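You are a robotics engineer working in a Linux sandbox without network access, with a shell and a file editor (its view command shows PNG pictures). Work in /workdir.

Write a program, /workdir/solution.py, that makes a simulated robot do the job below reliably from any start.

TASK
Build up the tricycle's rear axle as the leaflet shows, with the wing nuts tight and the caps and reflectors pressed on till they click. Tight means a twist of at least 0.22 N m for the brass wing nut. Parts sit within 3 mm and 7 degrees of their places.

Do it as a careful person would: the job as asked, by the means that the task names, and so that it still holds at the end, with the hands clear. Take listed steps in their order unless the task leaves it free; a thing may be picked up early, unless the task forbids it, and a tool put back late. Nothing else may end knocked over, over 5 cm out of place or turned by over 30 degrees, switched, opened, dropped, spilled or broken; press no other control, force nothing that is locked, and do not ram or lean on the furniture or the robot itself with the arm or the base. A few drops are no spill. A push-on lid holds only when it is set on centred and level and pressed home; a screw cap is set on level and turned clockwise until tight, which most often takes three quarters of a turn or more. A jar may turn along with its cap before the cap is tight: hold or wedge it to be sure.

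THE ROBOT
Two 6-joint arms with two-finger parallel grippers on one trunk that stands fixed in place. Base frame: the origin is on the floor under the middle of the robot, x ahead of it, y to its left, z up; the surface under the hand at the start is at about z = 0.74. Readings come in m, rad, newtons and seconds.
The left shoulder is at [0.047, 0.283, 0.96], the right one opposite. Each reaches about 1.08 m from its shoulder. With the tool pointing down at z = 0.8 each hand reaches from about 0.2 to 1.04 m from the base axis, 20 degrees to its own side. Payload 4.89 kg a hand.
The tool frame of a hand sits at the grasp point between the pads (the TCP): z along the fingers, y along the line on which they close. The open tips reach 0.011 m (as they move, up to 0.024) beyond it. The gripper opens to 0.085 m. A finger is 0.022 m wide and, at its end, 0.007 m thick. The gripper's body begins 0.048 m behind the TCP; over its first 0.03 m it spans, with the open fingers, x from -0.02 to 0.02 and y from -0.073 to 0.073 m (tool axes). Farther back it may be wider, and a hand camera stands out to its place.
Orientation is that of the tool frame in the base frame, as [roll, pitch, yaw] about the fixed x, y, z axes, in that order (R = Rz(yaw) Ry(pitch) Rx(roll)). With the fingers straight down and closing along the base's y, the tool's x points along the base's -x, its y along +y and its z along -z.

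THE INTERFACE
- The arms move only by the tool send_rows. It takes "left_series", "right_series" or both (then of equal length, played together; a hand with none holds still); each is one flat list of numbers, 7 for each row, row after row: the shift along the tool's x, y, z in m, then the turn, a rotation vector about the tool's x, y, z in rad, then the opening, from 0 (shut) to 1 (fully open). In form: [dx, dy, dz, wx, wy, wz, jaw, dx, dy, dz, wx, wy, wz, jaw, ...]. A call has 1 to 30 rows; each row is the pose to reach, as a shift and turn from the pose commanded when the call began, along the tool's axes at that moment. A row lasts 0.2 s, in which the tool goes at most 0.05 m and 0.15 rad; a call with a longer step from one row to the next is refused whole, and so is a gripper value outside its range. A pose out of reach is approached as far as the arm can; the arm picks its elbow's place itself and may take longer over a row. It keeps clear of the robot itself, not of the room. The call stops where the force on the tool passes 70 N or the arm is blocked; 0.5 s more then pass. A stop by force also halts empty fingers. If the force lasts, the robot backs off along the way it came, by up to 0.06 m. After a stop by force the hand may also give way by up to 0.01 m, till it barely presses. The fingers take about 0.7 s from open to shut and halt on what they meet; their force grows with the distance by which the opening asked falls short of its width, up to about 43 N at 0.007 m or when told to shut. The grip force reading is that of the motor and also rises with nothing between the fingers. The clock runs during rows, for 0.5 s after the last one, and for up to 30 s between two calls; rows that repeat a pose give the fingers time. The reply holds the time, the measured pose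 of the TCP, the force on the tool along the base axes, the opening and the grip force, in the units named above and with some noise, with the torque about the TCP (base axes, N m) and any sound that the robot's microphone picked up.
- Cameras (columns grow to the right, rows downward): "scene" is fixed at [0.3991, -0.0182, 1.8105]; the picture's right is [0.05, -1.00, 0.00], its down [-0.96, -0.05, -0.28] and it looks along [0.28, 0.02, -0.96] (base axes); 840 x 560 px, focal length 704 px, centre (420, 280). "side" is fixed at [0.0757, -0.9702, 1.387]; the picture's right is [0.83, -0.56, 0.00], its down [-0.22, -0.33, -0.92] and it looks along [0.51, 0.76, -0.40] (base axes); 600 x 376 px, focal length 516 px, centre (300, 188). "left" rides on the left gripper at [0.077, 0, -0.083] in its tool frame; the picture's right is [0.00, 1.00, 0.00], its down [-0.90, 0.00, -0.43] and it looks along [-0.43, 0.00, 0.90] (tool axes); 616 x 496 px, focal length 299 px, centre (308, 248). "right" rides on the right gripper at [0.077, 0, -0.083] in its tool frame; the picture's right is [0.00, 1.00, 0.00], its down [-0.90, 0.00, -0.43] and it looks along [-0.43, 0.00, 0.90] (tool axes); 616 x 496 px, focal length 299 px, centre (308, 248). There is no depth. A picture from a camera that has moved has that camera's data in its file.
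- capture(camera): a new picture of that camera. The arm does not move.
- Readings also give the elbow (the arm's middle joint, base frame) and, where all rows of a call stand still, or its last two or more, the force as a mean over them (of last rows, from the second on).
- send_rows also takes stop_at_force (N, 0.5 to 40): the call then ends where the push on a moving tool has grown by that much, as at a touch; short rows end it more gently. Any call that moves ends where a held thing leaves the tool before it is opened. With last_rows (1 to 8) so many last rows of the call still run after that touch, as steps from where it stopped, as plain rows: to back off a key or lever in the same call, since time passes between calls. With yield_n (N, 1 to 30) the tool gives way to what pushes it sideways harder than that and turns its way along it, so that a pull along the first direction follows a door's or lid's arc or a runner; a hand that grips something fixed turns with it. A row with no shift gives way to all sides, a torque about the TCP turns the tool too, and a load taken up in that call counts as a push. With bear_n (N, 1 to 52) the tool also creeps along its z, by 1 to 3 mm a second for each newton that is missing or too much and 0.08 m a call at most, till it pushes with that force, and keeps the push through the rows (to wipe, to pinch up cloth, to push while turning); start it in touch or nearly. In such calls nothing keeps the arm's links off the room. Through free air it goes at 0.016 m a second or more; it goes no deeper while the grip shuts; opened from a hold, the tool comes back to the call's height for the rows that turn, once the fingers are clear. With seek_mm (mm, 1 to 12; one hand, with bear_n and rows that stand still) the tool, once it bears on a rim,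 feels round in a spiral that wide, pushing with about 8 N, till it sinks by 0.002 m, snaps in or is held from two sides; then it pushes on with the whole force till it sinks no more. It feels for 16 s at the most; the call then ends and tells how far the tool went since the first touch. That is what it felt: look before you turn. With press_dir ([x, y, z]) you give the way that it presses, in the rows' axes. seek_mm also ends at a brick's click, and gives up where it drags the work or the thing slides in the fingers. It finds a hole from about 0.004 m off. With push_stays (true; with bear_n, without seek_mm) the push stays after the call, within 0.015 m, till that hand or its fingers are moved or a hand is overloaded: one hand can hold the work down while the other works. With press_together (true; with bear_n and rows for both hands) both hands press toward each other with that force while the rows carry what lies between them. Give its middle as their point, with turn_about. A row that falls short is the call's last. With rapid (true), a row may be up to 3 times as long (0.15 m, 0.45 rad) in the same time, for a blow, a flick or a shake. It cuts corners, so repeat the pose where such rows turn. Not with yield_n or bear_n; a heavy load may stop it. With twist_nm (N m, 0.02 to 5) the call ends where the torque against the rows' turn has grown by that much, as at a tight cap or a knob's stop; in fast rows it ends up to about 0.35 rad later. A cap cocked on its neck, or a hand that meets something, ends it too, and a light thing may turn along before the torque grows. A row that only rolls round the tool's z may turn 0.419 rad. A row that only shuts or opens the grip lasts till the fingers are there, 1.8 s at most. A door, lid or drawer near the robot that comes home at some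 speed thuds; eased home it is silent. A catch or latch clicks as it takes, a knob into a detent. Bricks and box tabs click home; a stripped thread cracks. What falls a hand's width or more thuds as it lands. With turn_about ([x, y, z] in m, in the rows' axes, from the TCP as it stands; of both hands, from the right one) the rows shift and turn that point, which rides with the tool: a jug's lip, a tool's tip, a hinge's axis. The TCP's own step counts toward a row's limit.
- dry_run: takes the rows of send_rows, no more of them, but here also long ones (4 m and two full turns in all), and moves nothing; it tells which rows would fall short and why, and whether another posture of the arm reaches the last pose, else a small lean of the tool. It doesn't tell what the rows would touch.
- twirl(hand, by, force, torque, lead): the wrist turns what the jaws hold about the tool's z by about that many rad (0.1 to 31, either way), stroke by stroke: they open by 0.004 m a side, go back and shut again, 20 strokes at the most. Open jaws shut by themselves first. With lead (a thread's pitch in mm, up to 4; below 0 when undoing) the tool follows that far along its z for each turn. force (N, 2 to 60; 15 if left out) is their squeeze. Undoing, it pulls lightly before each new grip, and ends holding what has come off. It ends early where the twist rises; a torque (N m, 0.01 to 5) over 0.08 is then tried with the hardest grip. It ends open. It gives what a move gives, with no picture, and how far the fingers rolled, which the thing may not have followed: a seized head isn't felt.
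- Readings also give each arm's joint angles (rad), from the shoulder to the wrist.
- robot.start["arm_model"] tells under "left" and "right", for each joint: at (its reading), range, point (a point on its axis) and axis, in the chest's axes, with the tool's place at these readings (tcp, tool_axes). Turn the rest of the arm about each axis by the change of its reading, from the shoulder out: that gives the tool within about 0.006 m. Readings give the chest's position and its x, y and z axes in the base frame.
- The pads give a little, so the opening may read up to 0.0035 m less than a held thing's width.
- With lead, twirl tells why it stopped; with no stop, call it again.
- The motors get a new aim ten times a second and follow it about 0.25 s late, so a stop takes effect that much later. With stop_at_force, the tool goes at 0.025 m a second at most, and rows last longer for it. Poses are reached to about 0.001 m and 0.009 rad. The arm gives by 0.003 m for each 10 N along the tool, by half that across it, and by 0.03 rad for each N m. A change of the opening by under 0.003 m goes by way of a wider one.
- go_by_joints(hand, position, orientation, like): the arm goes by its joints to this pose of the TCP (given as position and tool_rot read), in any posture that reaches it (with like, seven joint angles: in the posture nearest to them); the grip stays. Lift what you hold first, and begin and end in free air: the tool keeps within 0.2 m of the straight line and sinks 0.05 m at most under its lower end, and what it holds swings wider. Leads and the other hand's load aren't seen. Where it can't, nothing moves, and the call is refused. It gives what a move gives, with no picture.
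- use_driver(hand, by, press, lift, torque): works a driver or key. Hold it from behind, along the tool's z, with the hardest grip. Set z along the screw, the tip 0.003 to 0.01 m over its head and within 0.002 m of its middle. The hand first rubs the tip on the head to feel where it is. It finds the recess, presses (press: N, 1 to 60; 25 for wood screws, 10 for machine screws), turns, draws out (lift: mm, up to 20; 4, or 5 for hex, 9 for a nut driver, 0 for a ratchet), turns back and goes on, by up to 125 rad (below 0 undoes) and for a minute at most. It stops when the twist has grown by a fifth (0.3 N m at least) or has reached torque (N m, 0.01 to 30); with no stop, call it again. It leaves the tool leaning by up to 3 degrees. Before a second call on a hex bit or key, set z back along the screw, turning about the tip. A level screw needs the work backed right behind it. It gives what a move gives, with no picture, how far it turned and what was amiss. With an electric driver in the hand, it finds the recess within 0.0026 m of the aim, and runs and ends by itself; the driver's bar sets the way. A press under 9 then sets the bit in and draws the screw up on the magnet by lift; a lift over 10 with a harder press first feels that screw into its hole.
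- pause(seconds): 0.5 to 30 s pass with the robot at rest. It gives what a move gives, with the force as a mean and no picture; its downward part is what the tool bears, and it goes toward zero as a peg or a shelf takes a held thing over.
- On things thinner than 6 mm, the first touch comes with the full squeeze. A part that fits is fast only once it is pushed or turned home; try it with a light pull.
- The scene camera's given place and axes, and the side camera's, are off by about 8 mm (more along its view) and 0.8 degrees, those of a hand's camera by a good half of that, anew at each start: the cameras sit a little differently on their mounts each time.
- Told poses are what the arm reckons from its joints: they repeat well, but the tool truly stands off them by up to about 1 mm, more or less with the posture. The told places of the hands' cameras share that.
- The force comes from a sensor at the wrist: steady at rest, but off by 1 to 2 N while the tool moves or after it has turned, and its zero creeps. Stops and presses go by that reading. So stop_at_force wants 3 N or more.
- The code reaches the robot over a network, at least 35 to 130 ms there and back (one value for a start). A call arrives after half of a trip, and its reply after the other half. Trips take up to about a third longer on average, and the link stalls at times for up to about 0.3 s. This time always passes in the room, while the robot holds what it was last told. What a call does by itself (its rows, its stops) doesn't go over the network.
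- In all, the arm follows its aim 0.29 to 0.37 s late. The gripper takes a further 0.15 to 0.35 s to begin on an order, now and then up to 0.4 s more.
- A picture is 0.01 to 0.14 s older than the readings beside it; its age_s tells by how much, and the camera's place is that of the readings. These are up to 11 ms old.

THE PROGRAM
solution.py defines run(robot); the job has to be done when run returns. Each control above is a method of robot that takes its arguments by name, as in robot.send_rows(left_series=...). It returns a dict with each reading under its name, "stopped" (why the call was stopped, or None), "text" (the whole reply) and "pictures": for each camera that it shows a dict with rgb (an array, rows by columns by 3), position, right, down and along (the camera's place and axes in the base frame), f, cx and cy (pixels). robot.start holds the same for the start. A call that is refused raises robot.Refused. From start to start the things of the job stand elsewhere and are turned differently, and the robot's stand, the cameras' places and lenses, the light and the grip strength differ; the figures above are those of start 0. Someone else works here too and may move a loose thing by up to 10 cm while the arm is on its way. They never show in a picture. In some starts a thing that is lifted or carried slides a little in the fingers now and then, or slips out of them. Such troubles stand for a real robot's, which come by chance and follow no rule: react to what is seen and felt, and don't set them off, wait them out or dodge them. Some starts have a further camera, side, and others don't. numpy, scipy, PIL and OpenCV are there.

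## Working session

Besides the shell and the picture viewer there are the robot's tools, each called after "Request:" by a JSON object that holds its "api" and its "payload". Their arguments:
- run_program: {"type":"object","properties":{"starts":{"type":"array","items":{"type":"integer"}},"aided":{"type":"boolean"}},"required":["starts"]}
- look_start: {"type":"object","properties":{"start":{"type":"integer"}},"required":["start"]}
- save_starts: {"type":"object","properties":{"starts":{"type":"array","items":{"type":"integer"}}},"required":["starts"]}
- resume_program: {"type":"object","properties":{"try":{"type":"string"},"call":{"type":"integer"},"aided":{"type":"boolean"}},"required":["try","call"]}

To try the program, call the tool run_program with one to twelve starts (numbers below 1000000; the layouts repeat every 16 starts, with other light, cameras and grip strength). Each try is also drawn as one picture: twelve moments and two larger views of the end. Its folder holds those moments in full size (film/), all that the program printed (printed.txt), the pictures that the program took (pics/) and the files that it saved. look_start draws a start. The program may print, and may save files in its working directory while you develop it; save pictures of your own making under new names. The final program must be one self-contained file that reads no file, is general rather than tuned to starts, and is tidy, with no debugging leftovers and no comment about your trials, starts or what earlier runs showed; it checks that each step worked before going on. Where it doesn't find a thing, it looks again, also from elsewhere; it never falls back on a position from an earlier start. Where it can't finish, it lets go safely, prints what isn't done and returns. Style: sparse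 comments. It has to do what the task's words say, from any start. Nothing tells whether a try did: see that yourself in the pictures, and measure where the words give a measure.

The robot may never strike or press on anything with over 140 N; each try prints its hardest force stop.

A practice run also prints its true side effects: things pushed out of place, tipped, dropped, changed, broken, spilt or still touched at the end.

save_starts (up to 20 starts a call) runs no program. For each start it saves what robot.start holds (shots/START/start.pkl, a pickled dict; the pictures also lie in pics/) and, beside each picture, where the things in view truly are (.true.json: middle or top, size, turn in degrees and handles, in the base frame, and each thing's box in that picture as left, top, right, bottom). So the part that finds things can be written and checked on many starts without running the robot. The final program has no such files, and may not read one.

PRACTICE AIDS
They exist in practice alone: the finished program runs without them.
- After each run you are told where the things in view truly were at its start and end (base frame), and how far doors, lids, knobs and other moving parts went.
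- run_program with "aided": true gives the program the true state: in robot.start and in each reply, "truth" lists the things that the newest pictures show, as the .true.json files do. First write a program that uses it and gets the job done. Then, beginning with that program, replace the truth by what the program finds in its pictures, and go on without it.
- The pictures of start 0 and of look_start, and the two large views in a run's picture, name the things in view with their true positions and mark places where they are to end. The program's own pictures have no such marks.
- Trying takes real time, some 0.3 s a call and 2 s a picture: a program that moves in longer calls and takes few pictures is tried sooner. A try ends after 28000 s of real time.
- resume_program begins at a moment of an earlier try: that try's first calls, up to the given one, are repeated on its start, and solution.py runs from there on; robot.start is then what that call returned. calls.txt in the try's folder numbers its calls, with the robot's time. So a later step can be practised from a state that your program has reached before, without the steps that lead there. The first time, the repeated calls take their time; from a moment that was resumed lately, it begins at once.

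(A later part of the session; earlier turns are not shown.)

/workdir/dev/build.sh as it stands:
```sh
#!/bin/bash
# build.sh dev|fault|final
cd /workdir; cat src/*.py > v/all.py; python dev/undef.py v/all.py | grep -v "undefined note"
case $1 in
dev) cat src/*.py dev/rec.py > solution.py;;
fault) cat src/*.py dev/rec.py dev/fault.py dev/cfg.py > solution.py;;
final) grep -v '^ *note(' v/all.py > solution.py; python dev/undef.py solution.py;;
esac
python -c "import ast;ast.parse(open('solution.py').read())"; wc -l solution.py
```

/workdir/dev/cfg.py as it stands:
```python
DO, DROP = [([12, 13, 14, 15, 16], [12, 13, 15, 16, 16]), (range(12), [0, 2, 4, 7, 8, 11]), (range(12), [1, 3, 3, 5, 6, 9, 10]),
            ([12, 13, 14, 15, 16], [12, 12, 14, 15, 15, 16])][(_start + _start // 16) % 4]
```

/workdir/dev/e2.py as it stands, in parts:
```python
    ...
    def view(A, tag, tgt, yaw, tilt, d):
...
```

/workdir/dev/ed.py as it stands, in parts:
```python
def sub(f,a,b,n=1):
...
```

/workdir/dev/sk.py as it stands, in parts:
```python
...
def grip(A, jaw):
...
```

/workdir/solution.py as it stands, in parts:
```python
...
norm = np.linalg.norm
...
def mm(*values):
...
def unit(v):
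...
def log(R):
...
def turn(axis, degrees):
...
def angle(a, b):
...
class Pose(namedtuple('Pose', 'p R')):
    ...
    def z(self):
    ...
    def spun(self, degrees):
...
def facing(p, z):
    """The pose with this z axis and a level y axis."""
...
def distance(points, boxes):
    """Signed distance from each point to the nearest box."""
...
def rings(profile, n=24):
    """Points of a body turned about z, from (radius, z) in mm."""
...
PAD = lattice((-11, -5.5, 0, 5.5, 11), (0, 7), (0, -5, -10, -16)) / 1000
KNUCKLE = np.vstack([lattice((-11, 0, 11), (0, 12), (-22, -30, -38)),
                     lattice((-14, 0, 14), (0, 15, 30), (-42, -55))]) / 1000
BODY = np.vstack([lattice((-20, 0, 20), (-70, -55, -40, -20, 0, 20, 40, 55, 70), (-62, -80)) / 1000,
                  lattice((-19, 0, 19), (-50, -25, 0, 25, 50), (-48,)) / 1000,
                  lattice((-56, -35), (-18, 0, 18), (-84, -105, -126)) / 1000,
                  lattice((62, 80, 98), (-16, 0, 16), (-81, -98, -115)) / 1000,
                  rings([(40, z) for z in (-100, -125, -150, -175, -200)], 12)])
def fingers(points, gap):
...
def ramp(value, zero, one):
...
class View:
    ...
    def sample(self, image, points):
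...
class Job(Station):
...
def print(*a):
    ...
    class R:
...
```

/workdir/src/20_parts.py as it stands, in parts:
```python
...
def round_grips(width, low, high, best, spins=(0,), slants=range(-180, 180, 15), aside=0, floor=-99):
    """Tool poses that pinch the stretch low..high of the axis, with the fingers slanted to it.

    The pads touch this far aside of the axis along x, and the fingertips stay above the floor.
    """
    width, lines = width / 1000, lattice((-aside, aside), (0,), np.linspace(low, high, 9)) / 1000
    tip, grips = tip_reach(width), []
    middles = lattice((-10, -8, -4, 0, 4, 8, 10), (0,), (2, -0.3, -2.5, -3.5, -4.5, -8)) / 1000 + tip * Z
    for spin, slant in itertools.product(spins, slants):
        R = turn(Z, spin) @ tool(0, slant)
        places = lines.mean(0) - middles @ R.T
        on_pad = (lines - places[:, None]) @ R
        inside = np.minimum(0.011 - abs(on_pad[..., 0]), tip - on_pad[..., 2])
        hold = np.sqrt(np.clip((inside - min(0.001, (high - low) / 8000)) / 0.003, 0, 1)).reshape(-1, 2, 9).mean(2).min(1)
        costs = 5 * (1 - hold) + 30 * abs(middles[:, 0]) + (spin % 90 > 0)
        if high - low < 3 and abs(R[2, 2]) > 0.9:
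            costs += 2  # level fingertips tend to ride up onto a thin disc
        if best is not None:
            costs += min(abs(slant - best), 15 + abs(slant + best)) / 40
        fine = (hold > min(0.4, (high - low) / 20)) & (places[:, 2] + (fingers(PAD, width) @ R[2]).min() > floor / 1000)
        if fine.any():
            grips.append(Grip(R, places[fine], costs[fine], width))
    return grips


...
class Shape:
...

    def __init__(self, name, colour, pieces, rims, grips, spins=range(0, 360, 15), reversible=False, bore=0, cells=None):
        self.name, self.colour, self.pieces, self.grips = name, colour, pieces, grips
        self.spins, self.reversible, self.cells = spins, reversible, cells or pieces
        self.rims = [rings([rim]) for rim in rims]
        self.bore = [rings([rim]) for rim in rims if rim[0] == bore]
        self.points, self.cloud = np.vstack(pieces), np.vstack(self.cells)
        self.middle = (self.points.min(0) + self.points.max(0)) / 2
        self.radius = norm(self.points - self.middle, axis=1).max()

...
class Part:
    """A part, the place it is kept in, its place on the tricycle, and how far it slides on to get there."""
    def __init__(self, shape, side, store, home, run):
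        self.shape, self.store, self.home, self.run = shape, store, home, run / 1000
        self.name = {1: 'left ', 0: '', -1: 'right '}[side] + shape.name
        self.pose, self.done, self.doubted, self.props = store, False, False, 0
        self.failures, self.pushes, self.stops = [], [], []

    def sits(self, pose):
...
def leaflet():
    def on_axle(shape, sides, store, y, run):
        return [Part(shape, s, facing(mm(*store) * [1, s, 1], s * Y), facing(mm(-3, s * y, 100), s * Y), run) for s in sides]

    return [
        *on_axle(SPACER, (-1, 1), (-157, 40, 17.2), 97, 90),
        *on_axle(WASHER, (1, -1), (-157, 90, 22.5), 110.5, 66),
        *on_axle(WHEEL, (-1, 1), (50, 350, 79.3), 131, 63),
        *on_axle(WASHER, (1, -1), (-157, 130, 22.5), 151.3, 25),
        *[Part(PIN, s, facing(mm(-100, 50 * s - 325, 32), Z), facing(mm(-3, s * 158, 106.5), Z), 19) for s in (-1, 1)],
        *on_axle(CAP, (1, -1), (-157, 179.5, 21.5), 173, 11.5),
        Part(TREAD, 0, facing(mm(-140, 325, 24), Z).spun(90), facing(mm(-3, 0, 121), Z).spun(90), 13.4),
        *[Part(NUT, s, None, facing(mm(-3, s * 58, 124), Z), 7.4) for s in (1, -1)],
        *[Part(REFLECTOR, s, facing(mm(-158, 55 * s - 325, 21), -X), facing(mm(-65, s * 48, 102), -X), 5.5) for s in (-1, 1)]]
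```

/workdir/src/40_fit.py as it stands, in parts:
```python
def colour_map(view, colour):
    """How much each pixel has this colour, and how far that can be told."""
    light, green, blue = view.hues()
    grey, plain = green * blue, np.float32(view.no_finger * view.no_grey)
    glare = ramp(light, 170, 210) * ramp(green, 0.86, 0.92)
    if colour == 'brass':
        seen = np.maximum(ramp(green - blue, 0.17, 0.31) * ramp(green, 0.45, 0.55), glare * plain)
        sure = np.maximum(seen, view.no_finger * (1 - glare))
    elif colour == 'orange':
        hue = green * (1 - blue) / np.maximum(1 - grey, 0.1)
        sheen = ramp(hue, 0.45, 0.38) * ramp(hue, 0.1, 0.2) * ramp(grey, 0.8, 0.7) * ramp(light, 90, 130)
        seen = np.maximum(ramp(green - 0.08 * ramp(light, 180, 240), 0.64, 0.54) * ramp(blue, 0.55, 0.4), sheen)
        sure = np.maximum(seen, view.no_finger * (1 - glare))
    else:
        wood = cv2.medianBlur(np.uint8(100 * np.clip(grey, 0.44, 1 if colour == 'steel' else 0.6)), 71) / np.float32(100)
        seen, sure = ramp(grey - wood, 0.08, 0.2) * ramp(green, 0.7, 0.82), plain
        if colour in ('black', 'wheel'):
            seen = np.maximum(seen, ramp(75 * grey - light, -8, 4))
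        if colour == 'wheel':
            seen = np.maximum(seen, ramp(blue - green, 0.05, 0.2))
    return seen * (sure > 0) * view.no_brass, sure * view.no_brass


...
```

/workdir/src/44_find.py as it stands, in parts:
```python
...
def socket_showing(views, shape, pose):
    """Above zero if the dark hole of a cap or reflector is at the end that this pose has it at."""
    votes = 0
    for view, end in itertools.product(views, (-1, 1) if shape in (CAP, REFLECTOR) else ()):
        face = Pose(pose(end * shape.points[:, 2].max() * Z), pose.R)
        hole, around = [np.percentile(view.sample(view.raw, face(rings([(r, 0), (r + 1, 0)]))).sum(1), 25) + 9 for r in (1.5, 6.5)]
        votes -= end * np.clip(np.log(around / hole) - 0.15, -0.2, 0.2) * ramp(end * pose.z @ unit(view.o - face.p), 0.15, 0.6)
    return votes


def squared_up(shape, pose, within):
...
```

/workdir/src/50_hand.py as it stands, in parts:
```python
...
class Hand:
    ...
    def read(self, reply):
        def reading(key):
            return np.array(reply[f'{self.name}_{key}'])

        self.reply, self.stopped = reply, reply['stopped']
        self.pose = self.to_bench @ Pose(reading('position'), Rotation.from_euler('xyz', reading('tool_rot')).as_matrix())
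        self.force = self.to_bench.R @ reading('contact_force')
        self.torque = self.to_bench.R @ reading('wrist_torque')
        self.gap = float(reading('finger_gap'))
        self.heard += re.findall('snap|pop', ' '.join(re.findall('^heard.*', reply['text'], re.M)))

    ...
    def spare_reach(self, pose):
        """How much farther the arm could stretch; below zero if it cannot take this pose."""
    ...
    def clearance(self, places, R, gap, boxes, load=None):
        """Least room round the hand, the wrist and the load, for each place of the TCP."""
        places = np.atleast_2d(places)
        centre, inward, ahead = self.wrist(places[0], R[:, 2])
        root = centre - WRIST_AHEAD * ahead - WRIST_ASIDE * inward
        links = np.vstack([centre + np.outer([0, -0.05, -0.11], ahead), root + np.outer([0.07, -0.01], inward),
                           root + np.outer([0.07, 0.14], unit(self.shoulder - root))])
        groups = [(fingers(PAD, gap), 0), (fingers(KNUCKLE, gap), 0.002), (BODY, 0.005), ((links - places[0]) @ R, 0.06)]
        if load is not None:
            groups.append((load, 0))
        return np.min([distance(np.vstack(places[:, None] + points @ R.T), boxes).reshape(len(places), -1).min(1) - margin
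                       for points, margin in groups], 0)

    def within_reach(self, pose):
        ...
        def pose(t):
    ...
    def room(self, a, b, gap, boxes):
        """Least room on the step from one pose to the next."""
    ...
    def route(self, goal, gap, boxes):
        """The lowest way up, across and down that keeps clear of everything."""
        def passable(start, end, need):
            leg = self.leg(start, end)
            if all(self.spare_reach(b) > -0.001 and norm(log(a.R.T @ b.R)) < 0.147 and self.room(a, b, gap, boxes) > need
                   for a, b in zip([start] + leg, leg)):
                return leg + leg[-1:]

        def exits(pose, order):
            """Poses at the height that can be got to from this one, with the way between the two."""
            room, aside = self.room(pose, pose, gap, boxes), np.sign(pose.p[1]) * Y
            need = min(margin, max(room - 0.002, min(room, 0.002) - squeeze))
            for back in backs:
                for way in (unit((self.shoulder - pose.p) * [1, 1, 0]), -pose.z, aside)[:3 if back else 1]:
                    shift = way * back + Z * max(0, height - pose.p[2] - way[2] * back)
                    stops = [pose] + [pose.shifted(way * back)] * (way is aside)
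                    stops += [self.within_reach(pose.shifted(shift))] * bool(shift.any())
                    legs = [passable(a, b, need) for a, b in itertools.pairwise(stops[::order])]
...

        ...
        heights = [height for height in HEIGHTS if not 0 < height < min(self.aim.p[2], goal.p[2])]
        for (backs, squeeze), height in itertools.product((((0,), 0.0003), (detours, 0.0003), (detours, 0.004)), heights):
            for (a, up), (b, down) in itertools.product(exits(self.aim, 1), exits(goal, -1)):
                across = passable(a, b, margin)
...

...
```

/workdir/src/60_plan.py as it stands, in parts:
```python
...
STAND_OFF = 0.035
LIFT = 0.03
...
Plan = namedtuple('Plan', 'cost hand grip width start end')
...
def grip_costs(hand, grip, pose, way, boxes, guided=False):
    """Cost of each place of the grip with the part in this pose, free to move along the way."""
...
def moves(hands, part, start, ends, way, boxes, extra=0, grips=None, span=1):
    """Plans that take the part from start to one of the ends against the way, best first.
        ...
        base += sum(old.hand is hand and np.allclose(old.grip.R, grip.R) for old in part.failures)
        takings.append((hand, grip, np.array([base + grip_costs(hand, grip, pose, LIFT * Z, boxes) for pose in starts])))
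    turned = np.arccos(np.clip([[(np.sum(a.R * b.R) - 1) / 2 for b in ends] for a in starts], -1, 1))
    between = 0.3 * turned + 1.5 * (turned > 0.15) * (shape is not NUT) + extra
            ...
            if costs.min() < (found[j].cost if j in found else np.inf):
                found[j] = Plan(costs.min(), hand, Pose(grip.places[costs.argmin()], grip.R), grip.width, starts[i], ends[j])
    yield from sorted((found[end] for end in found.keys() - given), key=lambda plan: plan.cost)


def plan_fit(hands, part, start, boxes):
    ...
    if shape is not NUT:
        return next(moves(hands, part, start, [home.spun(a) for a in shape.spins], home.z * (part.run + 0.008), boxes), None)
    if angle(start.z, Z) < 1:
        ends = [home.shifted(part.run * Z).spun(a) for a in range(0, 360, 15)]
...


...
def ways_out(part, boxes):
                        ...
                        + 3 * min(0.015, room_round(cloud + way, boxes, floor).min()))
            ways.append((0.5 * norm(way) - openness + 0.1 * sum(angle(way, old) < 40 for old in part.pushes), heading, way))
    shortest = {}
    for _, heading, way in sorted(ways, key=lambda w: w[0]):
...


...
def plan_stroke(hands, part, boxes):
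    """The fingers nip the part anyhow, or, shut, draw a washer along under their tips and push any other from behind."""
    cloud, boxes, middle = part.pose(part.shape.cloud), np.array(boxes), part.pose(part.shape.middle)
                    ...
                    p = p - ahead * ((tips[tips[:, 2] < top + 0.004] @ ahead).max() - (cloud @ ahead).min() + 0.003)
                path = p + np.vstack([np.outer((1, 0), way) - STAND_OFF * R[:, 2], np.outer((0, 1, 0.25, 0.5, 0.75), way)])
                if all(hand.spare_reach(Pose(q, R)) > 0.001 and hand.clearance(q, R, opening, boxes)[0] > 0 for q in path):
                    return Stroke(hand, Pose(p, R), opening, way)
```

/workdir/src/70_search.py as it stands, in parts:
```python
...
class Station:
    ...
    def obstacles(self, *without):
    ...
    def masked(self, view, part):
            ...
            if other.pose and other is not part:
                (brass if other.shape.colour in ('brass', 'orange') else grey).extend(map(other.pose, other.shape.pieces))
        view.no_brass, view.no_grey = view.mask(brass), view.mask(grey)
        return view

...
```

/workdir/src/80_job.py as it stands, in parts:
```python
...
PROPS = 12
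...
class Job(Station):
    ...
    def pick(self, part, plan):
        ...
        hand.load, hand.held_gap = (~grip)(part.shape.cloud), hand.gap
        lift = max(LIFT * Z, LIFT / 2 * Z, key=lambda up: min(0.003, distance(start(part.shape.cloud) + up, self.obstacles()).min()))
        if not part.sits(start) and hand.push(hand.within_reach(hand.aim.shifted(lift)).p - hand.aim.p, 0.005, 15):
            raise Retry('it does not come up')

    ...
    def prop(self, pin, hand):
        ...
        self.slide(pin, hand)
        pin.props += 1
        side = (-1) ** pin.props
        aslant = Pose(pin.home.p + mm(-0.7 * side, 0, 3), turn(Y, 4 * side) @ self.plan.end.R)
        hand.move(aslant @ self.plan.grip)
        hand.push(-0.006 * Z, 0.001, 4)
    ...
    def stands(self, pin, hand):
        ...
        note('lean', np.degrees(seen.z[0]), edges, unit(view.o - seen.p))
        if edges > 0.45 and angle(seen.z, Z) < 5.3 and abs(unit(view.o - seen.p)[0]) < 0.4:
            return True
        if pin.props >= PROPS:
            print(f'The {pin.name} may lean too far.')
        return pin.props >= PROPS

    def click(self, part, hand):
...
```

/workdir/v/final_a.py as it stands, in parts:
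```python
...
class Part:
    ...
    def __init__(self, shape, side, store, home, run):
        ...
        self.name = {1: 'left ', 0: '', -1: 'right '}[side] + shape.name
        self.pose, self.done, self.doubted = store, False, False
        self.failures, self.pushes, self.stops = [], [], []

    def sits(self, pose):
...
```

```bash
cd /workdir && grep -h " lean " runs/045*/log.txt | cut -c1-80; grep -n "linch\|propped\| lean " runs/045_start236/log.txt | cut -c1-200 | head -30; cat dev/w.sh
```

```text
 431.4 lean -2.852 0.8071 [-0.1 -0.7  0.7]
 475.7 lean -3.948 0.7817 [-0.   0.7  0.7]
 387.2 lean -4.39 0.7561 [-0.  -0.7  0.8]
 432.0 lean -4.168 0.6411 [-0.   0.6  0.8]
 405.3 lean -2.945 0.5882 [-0.  -0.7  0.7]
 449.7 lean -7.627 0.803 [-0.1  0.6  0.8]
 465.7 lean 2.092 0.8132 [0.  0.7 0.7]
 355.1 lean -1.279 0.7439 [-0.  -0.7  0.7]
 399.5 lean -1.761 0.8063 [-0.   0.7  0.7]
 432.4 lean -5.985 0.6017 [-0.1 -0.7  0.7]
 448.8 lean -6.447 0.6938 [ 0.  -0.7  0.7]
 464.7 lean -5.22 0.6181 [-0.1 -0.7  0.7]
 509.9 lean -6.992 0.7098 [-0.1  0.6  0.8]
 527.2 lean 2.76 0.7569 [0.  0.7 0.7]
 415.1 lean -1.748 0.754 [-0.1 -0.7  0.7]
 457.3 lean -2.684 0.7938 [-0.1  0.7  0.8]
66: 397.6 plan right linch pin 3.5 right w9 off [ 2.5  0.  33.2] tilt 15>15 turn 0 to [  -3.  -158.   106.5]
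67: 403.7 sight right linch pin [ 0.1 -0.3  0. ] 0.57
69: 417.0 sight right linch pin [0.  0.6 0. ] 0.49
71: 428.9 propped [ 0.7  0.3 -0.4] [-0.6  0.1  2.8]
72: 432.4 sight right linch pin [-1.1  0.5  0. ] 0.55
73: 432.4 lean -5.985 0.6017 [-0.1 -0.7  0.7]
74: 432.4 plan right linch pin 3.8 right w9 off [-1.5  0.  33.2] tilt 15>15 turn 0 to [  -3.  -158.   106.5]
75: 434.7 sight right linch pin [-1.2  0.4  0. ] 0.52
77: 445.3 propped [ 1.   0.3 -0.1] [3.2 0.4 1.6]
78: 448.8 sight right linch pin [-1.2 -0.1  0. ] 0.52
79: 448.8 lean -6.447 0.6938 [ 0.  -0.7  0.7]
80: 448.8 plan right linch pin 3.8 right w9 off [-1.5  0.  33.2] tilt 15>15 turn 0 to [  -3.  -158.   106.5]
81: 451.1 sight right linch pin [-1.5  0.2  0. ] 0.56
83: 461.5 propped [0.5 0.2 0.1] [-0.5  1.   3.1]
84: 464.7 sight right linch pin [-1.4 -0.   0. ] 0.53
85: 464.7 lean -5.22 0.6181 [-0.1 -0.7  0.7]
86: 464.7 plan left linch pin 4.2 left w9 off [ 2.5  0.  33.2] tilt 15>15 turn 0 to [ -3.  158.  106.5]
87: 477.4 sight left linch pin [-0.   0.1  0. ] 0.57
89: 494.5 sight left linch pin [ 0.  -0.6  0. ] 0.48
91: 506.4 propped [ 0.1  0.2 -0.5] [ 0.1 -0.1  2.7]
92: 509.9 sight left linch pin [-1.6  0.2  0. ] 0.59
93: 509.9 lean -6.992 0.7098 [-0.1  0.6  0.8]
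94: 509.9 plan left linch pin 3.8 left w9 off [-1.5  0.  33.2] tilt 15>15 turn 0 to [ -3.  158.  106.5]
95: 513.0 sight left linch pin [-1.4  0.3  0. ] 0.59
97: 523.8 propped [-0.1  0.  -0.2] [2.8 0.2 2.2]
98: 527.2 sight left linch pin [0.6 0.3 0. ] 0.7
99: 527.2 lean 2.76 0.7569 [0.  0.7 0.7]
#!/bin/bash
# w.sh RUN t0 t1 : log and trace merged
awk -v a=$2 -v b=$3 '$1>=a && $1<=b' /workdir/runs/$1/log.txt /workdir/runs/$1/trace.txt | sort -s -n -k1,1 | grep -v "views_of" | sed -E 's/ +/ /g; s/\[ /[/g; s/ \]/]/g; s/stopped in row ([0-9]+)[^:]*: (.{22}).*/STOP \2/; s/the force on the tool/F/; s/T\[[^]]*\] //; s/wing nut/N/' | cut -c1-140
```

```bash
cd /workdir && dev/w.sh 045_start236 415 465
```

```text
 417.0 sight right linch pin [0. 0.6 0.] 0.49
 417.0 right travel<offer [-2.5 -163.9 170.5] F[-0.2 0.7 0.6] gap 8.6 
 418.4 right move<offer [-2.4 -164. 162.9] F[0.4 0.3 0.5] gap 8.6 
 422.4 right push<offer [-2.1 -163.8 146.5] F[0.3 -0.2 -0.3] gap 8.6 
 424.0 slid [0.6 0.3 -0.4] [0.6 0.7 1.5] True
 424.0 right push<slide [-2.2 -163.8 138.1] F[0.6 0.7 1.5] gap 8.6 STOP F 
 425.3 right move<prop [-4.5 -164.1 141.2] F[0.2 0.2 -0.2] gap 8.6 
 427.5 right push<prop [-4.3 -163.7 138.] F[-0.7 0.3 1.1] gap 8.6 STOP F 
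 428.9 propped [0.7 0.3 -0.4] [-0.6 0.1 2.8]
 428.9 right move<shift [-4.4 -163.7 138.] F[-0.6 0.1 2.8] gap 8.6 
 430.5 right set_opening<let_go [-4.5 -164. 135.9] F[-0.2 0.2 0.3] gap 17.9 
 432.4 sight right linch pin [-1.1 0.5 0.] 0.55
 432.4 lean -5.985 0.6017 [-0.1 -0.7 0.7]
 432.4 plan right linch pin 3.8 right w9 off [-1.5 0. 33.2] tilt 15>15 turn 0 to [-3. -158. 106.5]
 432.4 right move<let_go [-6.8 -172.9 169.9] F[-0.5 0.6 0.1] gap 17.9 
 434.7 sight right linch pin [-1.2 0.4 0.] 0.52
 434.7 right travel<pick [-3.3 -177.3 172.1] F[-0.4 -0.2 0.] gap 17.9 
 436.1 right move<pick [-4.1 -175.5 164.6] F[-0.1 -0.6 0.9] gap 17.9 
 438.9 right push<pick [-4.3 -168. 137.8] F[-0.2 0.9 -0.1] gap 17.9 
 440.8 gripped [1.6 -0.6 0.2] 0.009 [4.3 0.8 -0.1]
 440.8 right set_opening<pick [-2.7 -168.3 138.4] F[4.3 0.8 -0.1] gap 9.0 
 442.0 right move<prop [0. -168. 140.8] F[3.2 1. -2.2] gap 9.0 
 444.1 right push<prop [0.1 -168.4 138.2] F[0.8 0.9 0.4] gap 9.0 STOP F 
 445.3 propped [1. 0.3 -0.1] [3.2 0.4 1.6]
 445.3 right move<shift [0.2 -168.4 138.2] F[3.2 0.4 1.6] gap 9.0 
 447.0 right set_opening<let_go [-1.2 -168.6 136.9] F[0.2 0.5 0.2] gap 17.9 
 448.8 sight right linch pin [-1.2 -0.1 0.] 0.52
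 448.8 lean -6.447 0.6938 [0. -0.7 0.7]
 448.8 plan right linch pin 3.8 right w9 off [-1.5 0. 33.2] tilt 15>15 turn 0 to [-3. -158. 106.5]
 448.8 right move<let_go [1.2 -177.9 170.5] F[-0. 0.5 -0.5] gap 17.9 
 451.1 sight right linch pin [-1.5 0.2 0.] 0.56
 451.1 right travel<pick [-2.9 -177.4 172.5] F[0.2 -0.1 0.3] gap 17.9 
 452.5 right move<pick [-3.8 -175.2 165.2] F[0.5 -0.1 0.8] gap 17.9 
 455.4 right push<pick [-4.1 -167.6 138.3] F[-0.3 -0.2 -0.5] gap 17.9 
 457.0 gripped [1.8 -0. 0.5] 0.009 [3.4 0.7 -0.2]
 457.0 right set_opening<pick [-2.7 -167.9 138.7] F[3.4 0.7 -0.2] gap 9.0 
 458.2 right move<prop [-4.4 -167.5 141.8] F[-0.2 0.6 -1.6] gap 8.6 
 460.2 right push<prop [-4.6 -167.9 138.7] F[-0. 1.3 1.5] gap 8.6 STOP F 
 461.5 propped [0.5 0.2 0.1] [-0.5 1. 3.1]
 461.5 right move<shift [-4.6 -167.8 138.7] F[-0.5 1. 3.1] gap 8.6 
 462.9 right set_opening<let_go [-4.9 -167.9 137.] F[-0.2 0.3 0.5] gap 17.9 
 464.7 sight right linch pin [-1.4 -0. 0.] 0.53
 464.7 lean -5.22 0.6181 [-0.1 -0.7 0.7]
 464.7 plan left linch pin 4.2 left w9 off [2.5 0. 33.2] tilt 15>15 turn 0 to [-3. 158. 106.5]
 464.7 right move<let_go [-6.8 -177.1 171.1] F[-0.2 0.1 -0.2] gap 17.9 
```

```bash
cd /workdir && cp -r src src_v3 && python - <<'E'
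import sys; sys.path.insert(0,'dev')
from ed import *
f='src/80_job.py'
sub(f,"""        pin.props += 1
        side = (-1) ** pin.props
        aslant = Pose(pin.home.p + mm(-0.7 * side, 0, 3), turn(Y, 4 * side) @ self.plan.end.R)
""","""        side, fallen = (-1) ** len(pin.falls), np.clip(sum(pin.falls), -3, 3)
        aslant = Pose(pin.home.p + mm(0.7 * side - 0.4 * fallen, 0, 3), turn(Y, -4 * side) @ self.plan.end.R)
""")
sub(f,"""angle(seen.z, Z) < 5.3 and""","""angle(seen.z, Z) < 4.9 and""")
sub(f,"""        if pin.props >= PROPS:
            print(f'The {pin.name} may lean too far.')
        return pin.props >= PROPS
""","""        pin.falls.append(np.sign(seen.z[0]))
        if len(pin.falls) >= PROPS:
            print(f'The {pin.name} may lean too far.')
        return len(pin.falls) >= PROPS
""")
sub(f,"""        lift = max(LIFT * Z, LIFT / 2 * Z, key=lambda up: min(0.003, distance(start(part.shape.cloud) + up, self.obstacles()).min()))
""","""        cloud = start(part.shape.cloud)
        lift = max(LIFT * Z, LIFT / 2 * Z, key=lambda up: min(0.003, distance(cloud + up, self.obstacles()).min()))
""")
f='src/20_parts.py'
sub(f,"""        self.pose, self.done, self.doubted, self.props = store, False, False, 0
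        self.failures, self.pushes, self.stops = [], [], []
""","""        self.pose, self.done, self.doubted = store, False, False
        self.failures, self.pushes, self.stops, self.falls = [], [], [], []
""")
sub(f,"""        hold = np.sqrt(np.clip((inside - min(0.001, (high - low) / 8000)) / 0.003, 0, 1)).reshape(-1, 2, 9).mean(2).min(1)
""","""        firm = np.sqrt(np.clip((inside - min(0.001, (high - low) / 8000)) / 0.003, 0, 1))
        hold = firm.reshape(-1, 2, 9).mean(2).min(1)
""")
sub(f,"""    def __init__(self, name, colour, pieces, rims, grips, spins=range(0, 360, 15), reversible=False, bore=0, cells=None):
""","""    def __init__(self, name, colour, pieces, rims, grips,
                 spins=range(0, 360, 15), reversible=False, bore=0, cells=None):
""")
sub(f,"""        return [Part(shape, s, facing(mm(*store) * [1, s, 1], s * Y), facing(mm(-3, s * y, 100), s * Y), run) for s in sides]
""","""        return [Part(shape, s, facing(mm(*store) * [1, s, 1], s * Y), facing(mm(-3, s * y, 100), s * Y), run)
                for s in sides]
""")
sub(f,"""facing(mm(-65, s * 48, 102), -X), 5.5) for s in (-1, 1)]]""","""facing(mm(-65, s * 48, 102), -X), 5.5)
          for s in (-1, 1)]]""")
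f='src/40_fit.py'
sub(f,"""        wood = cv2.medianBlur(np.uint8(100 * np.clip(grey, 0.44, 1 if colour == 'steel' else 0.6)), 71) / np.float32(100)
""","""        percent = np.uint8(100 * np.clip(grey, 0.44, 1 if colour == 'steel' else 0.6))
        wood = cv2.medianBlur(percent, 71) / np.float32(100)
""")
f='src/44_find.py'
sub(f,"""        hole, around = [np.percentile(view.sample(view.raw, face(rings([(r, 0), (r + 1, 0)]))).sum(1), 25) + 9 for r in (1.5, 6.5)]
        votes -= end * np.clip(np.log(around / hole) - 0.15, -0.2, 0.2) * ramp(end * pose.z @ unit(view.o - face.p), 0.15, 0.6)
""","""        hole, around = [np.percentile(view.sample(view.raw, face(rings([(r, 0), (r + 1, 0)]))).sum(1), 25) + 9
                        for r in (1.5, 6.5)]
        in_view = ramp(end * pose.z @ unit(view.o - face.p), 0.15, 0.6)
        votes -= end * np.clip(np.log(around / hole) - 0.15, -0.2, 0.2) * in_view
""")
f='src/50_hand.py'
sub(f,"""        self.pose = self.to_bench @ Pose(reading('position'), Rotation.from_euler('xyz', reading('tool_rot')).as_matrix())
""","""        axes = Rotation.from_euler('xyz', reading('tool_rot')).as_matrix()
        self.pose = self.to_bench @ Pose(reading('position'), axes)
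""")
sub(f,"""        groups = [(fingers(PAD, gap), 0), (fingers(KNUCKLE, gap), 0.002), (BODY, 0.005), ((links - places[0]) @ R, 0.06)]
""","""        groups = [(fingers(PAD, gap), 0), (fingers(KNUCKLE, gap), 0.002), (BODY, 0.005),
                  ((links - places[0]) @ R, 0.06)]
""")
sub(f,"""        return np.min([distance(np.vstack(places[:, None] + points @ R.T), boxes).reshape(len(places), -1).min(1) - margin
                       for points, margin in groups], 0)
""","""        rooms = [distance(np.vstack(places[:, None] + points @ R.T), boxes) - margin for points, margin in groups]
        return np.min([room.reshape(len(places), -1).min(1) for room in rooms], 0)
""")
sub(f,"""            if all(self.spare_reach(b) > -0.001 and norm(log(a.R.T @ b.R)) < 0.147 and self.room(a, b, gap, boxes) > need
                   for a, b in zip([start] + leg, leg)):
""","""            if all(self.spare_reach(b) > -0.001 and norm(log(a.R.T @ b.R)) < 0.147
                   and self.room(a, b, gap, boxes) > need for a, b in zip([start] + leg, leg)):
""")
sub(f,"""        for (backs, squeeze), height in itertools.product((((0,), 0.0003), (detours, 0.0003), (detours, 0.004)), heights):
""","""        manners = ((0,), 0.0003), (detours, 0.0003), (detours, 0.004)
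        for (backs, squeeze), height in itertools.product(manners, heights):
""")
f='src/60_plan.py'
sub(f,"""        takings.append((hand, grip, np.array([base + grip_costs(hand, grip, pose, LIFT * Z, boxes) for pose in starts])))
""","""        costs = np.array([base + grip_costs(hand, grip, pose, LIFT * Z, boxes) for pose in starts])
        takings.append((hand, grip, costs))
""")
sub(f,"""                found[j] = Plan(costs.min(), hand, Pose(grip.places[costs.argmin()], grip.R), grip.width, starts[i], ends[j])
""","""                best = Pose(grip.places[costs.argmin()], grip.R)
                found[j] = Plan(costs.min(), hand, best, grip.width, starts[i], ends[j])
""")
sub(f,"""        return next(moves(hands, part, start, [home.spun(a) for a in shape.spins], home.z * (part.run + 0.008), boxes), None)
""","""        ends = [home.spun(a) for a in shape.spins]
        return next(moves(hands, part, start, ends, home.z * (part.run + 0.008), boxes), None)
""")
sub(f,"""            ways.append((0.5 * norm(way) - openness + 0.1 * sum(angle(way, old) < 40 for old in part.pushes), heading, way))
""","""            failed = sum(angle(way, old) < 40 for old in part.pushes)
            ways.append((0.5 * norm(way) - openness + 0.1 * failed, heading, way))
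""")
sub(f,'''"""The fingers nip the part anyhow, or, shut, draw a washer along under their tips and push any other from behind."""''',
'''"""The fingers nip the part anyhow, or, shut, draw a washer along under their tips and push any other part."""''')
sub(f,"""                path = p + np.vstack([np.outer((1, 0), way) - STAND_OFF * R[:, 2], np.outer((0, 1, 0.25, 0.5, 0.75), way)])
                if all(hand.spare_reach(Pose(q, R)) > 0.001 and hand.clearance(q, R, opening, boxes)[0] > 0 for q in path):
""","""                path = p + np.vstack([np.outer((1, 0), way) - STAND_OFF * R[:, 2],
                                      np.outer((0, 1, 0.25, 0.5, 0.75), way)])
                if all(hand.spare_reach(Pose(q, R)) > 0.001 and hand.clearance(q, R, opening, boxes)[0] > 0
                       for q in path):
""")
f='src/70_search.py'
sub(f,"""                (brass if other.shape.colour in ('brass', 'orange') else grey).extend(map(other.pose, other.shape.pieces))
""","""                alike = brass if other.shape.colour in ('brass', 'orange') else grey
                alike.extend(map(other.pose, other.shape.pieces))
""")
E
dev/build.sh final; awk 'length>120{print FILENAME":"FNR": "length}' solution.py; grep -n "#" solution.py | cut -c1-130; grep -n "print" solution.py; python -m pyflakes solution.py 2>&1 | head
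```

```text
unknown attrs {'stop', 'x', '_replace', 'capture', 'Refused', 'send_rows'}
unused {'__matmul__', '__init__', '__invert__', '__call__'}
unknown attrs {'Refused', '_replace', 'stop', 'capture', 'x', 'send_rows'}
unused {'__call__', '__invert__', '__matmul__', '__init__'}
1717 solution.py
116:# ---------------------------------------------------------------- the work station
149:    # the pegs, studs and axle of the tricycle
153:    # the wall and the leaflet
157:    # the seat post, saddle and leaflet of the next job
191:# ---------------------------------------------------------------- the gripper's shape
219:# ---------------------------------------------------------------- the parts
220:# A part's z is its axis and points the way it would come off the tricycle.
242:            costs += 2  # level fingertips tend to ride up onto a thin disc
350:# ---------------------------------------------------------------- seeing
751:# ---------------------------------------------------------------- one arm
797:    # -- what the arm can do
896:    # -- moving
990:    # -- looking
1034:# ---------------------------------------------------------------- choosing a hand and a grip
1043:# grip is the tool's pose in the part's frame; start and end are poses of the part
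1179:# ---------------------------------------------------------------- drawing a part into the open
1263:# ---------------------------------------------------------------- keeping track of the parts
1382:# ---------------------------------------------------------------- the job
1475:    # -- taking up and putting down
1489:            # only the lowest corner of a slanted pad gets down beside it
1556:    # -- fitting
1692:                # the sensor's zero wanders as the wrist turns, so the twist is read off its release
1410:                print(f'{part.name}: {trouble}')
1642:            print(f'The {pin.name} may lean too far.')
1707:        print(f'Stopped: {trouble}.')
1717:    print(f"Not done: {', '.join(undone)}." if undone else 'The rear axle is built up.')
python3.13: No module named pyflakes
```

```bash
cd /workdir && cp solution.py v/final_candidate.py && dev/build.sh dev
```

```text
unknown attrs {'stop', 'send_rows', 'x', '_replace', 'Refused', 'capture'}
unused {'__matmul__', '__invert__', '__call__', '__init__'}
1783 solution.py
```

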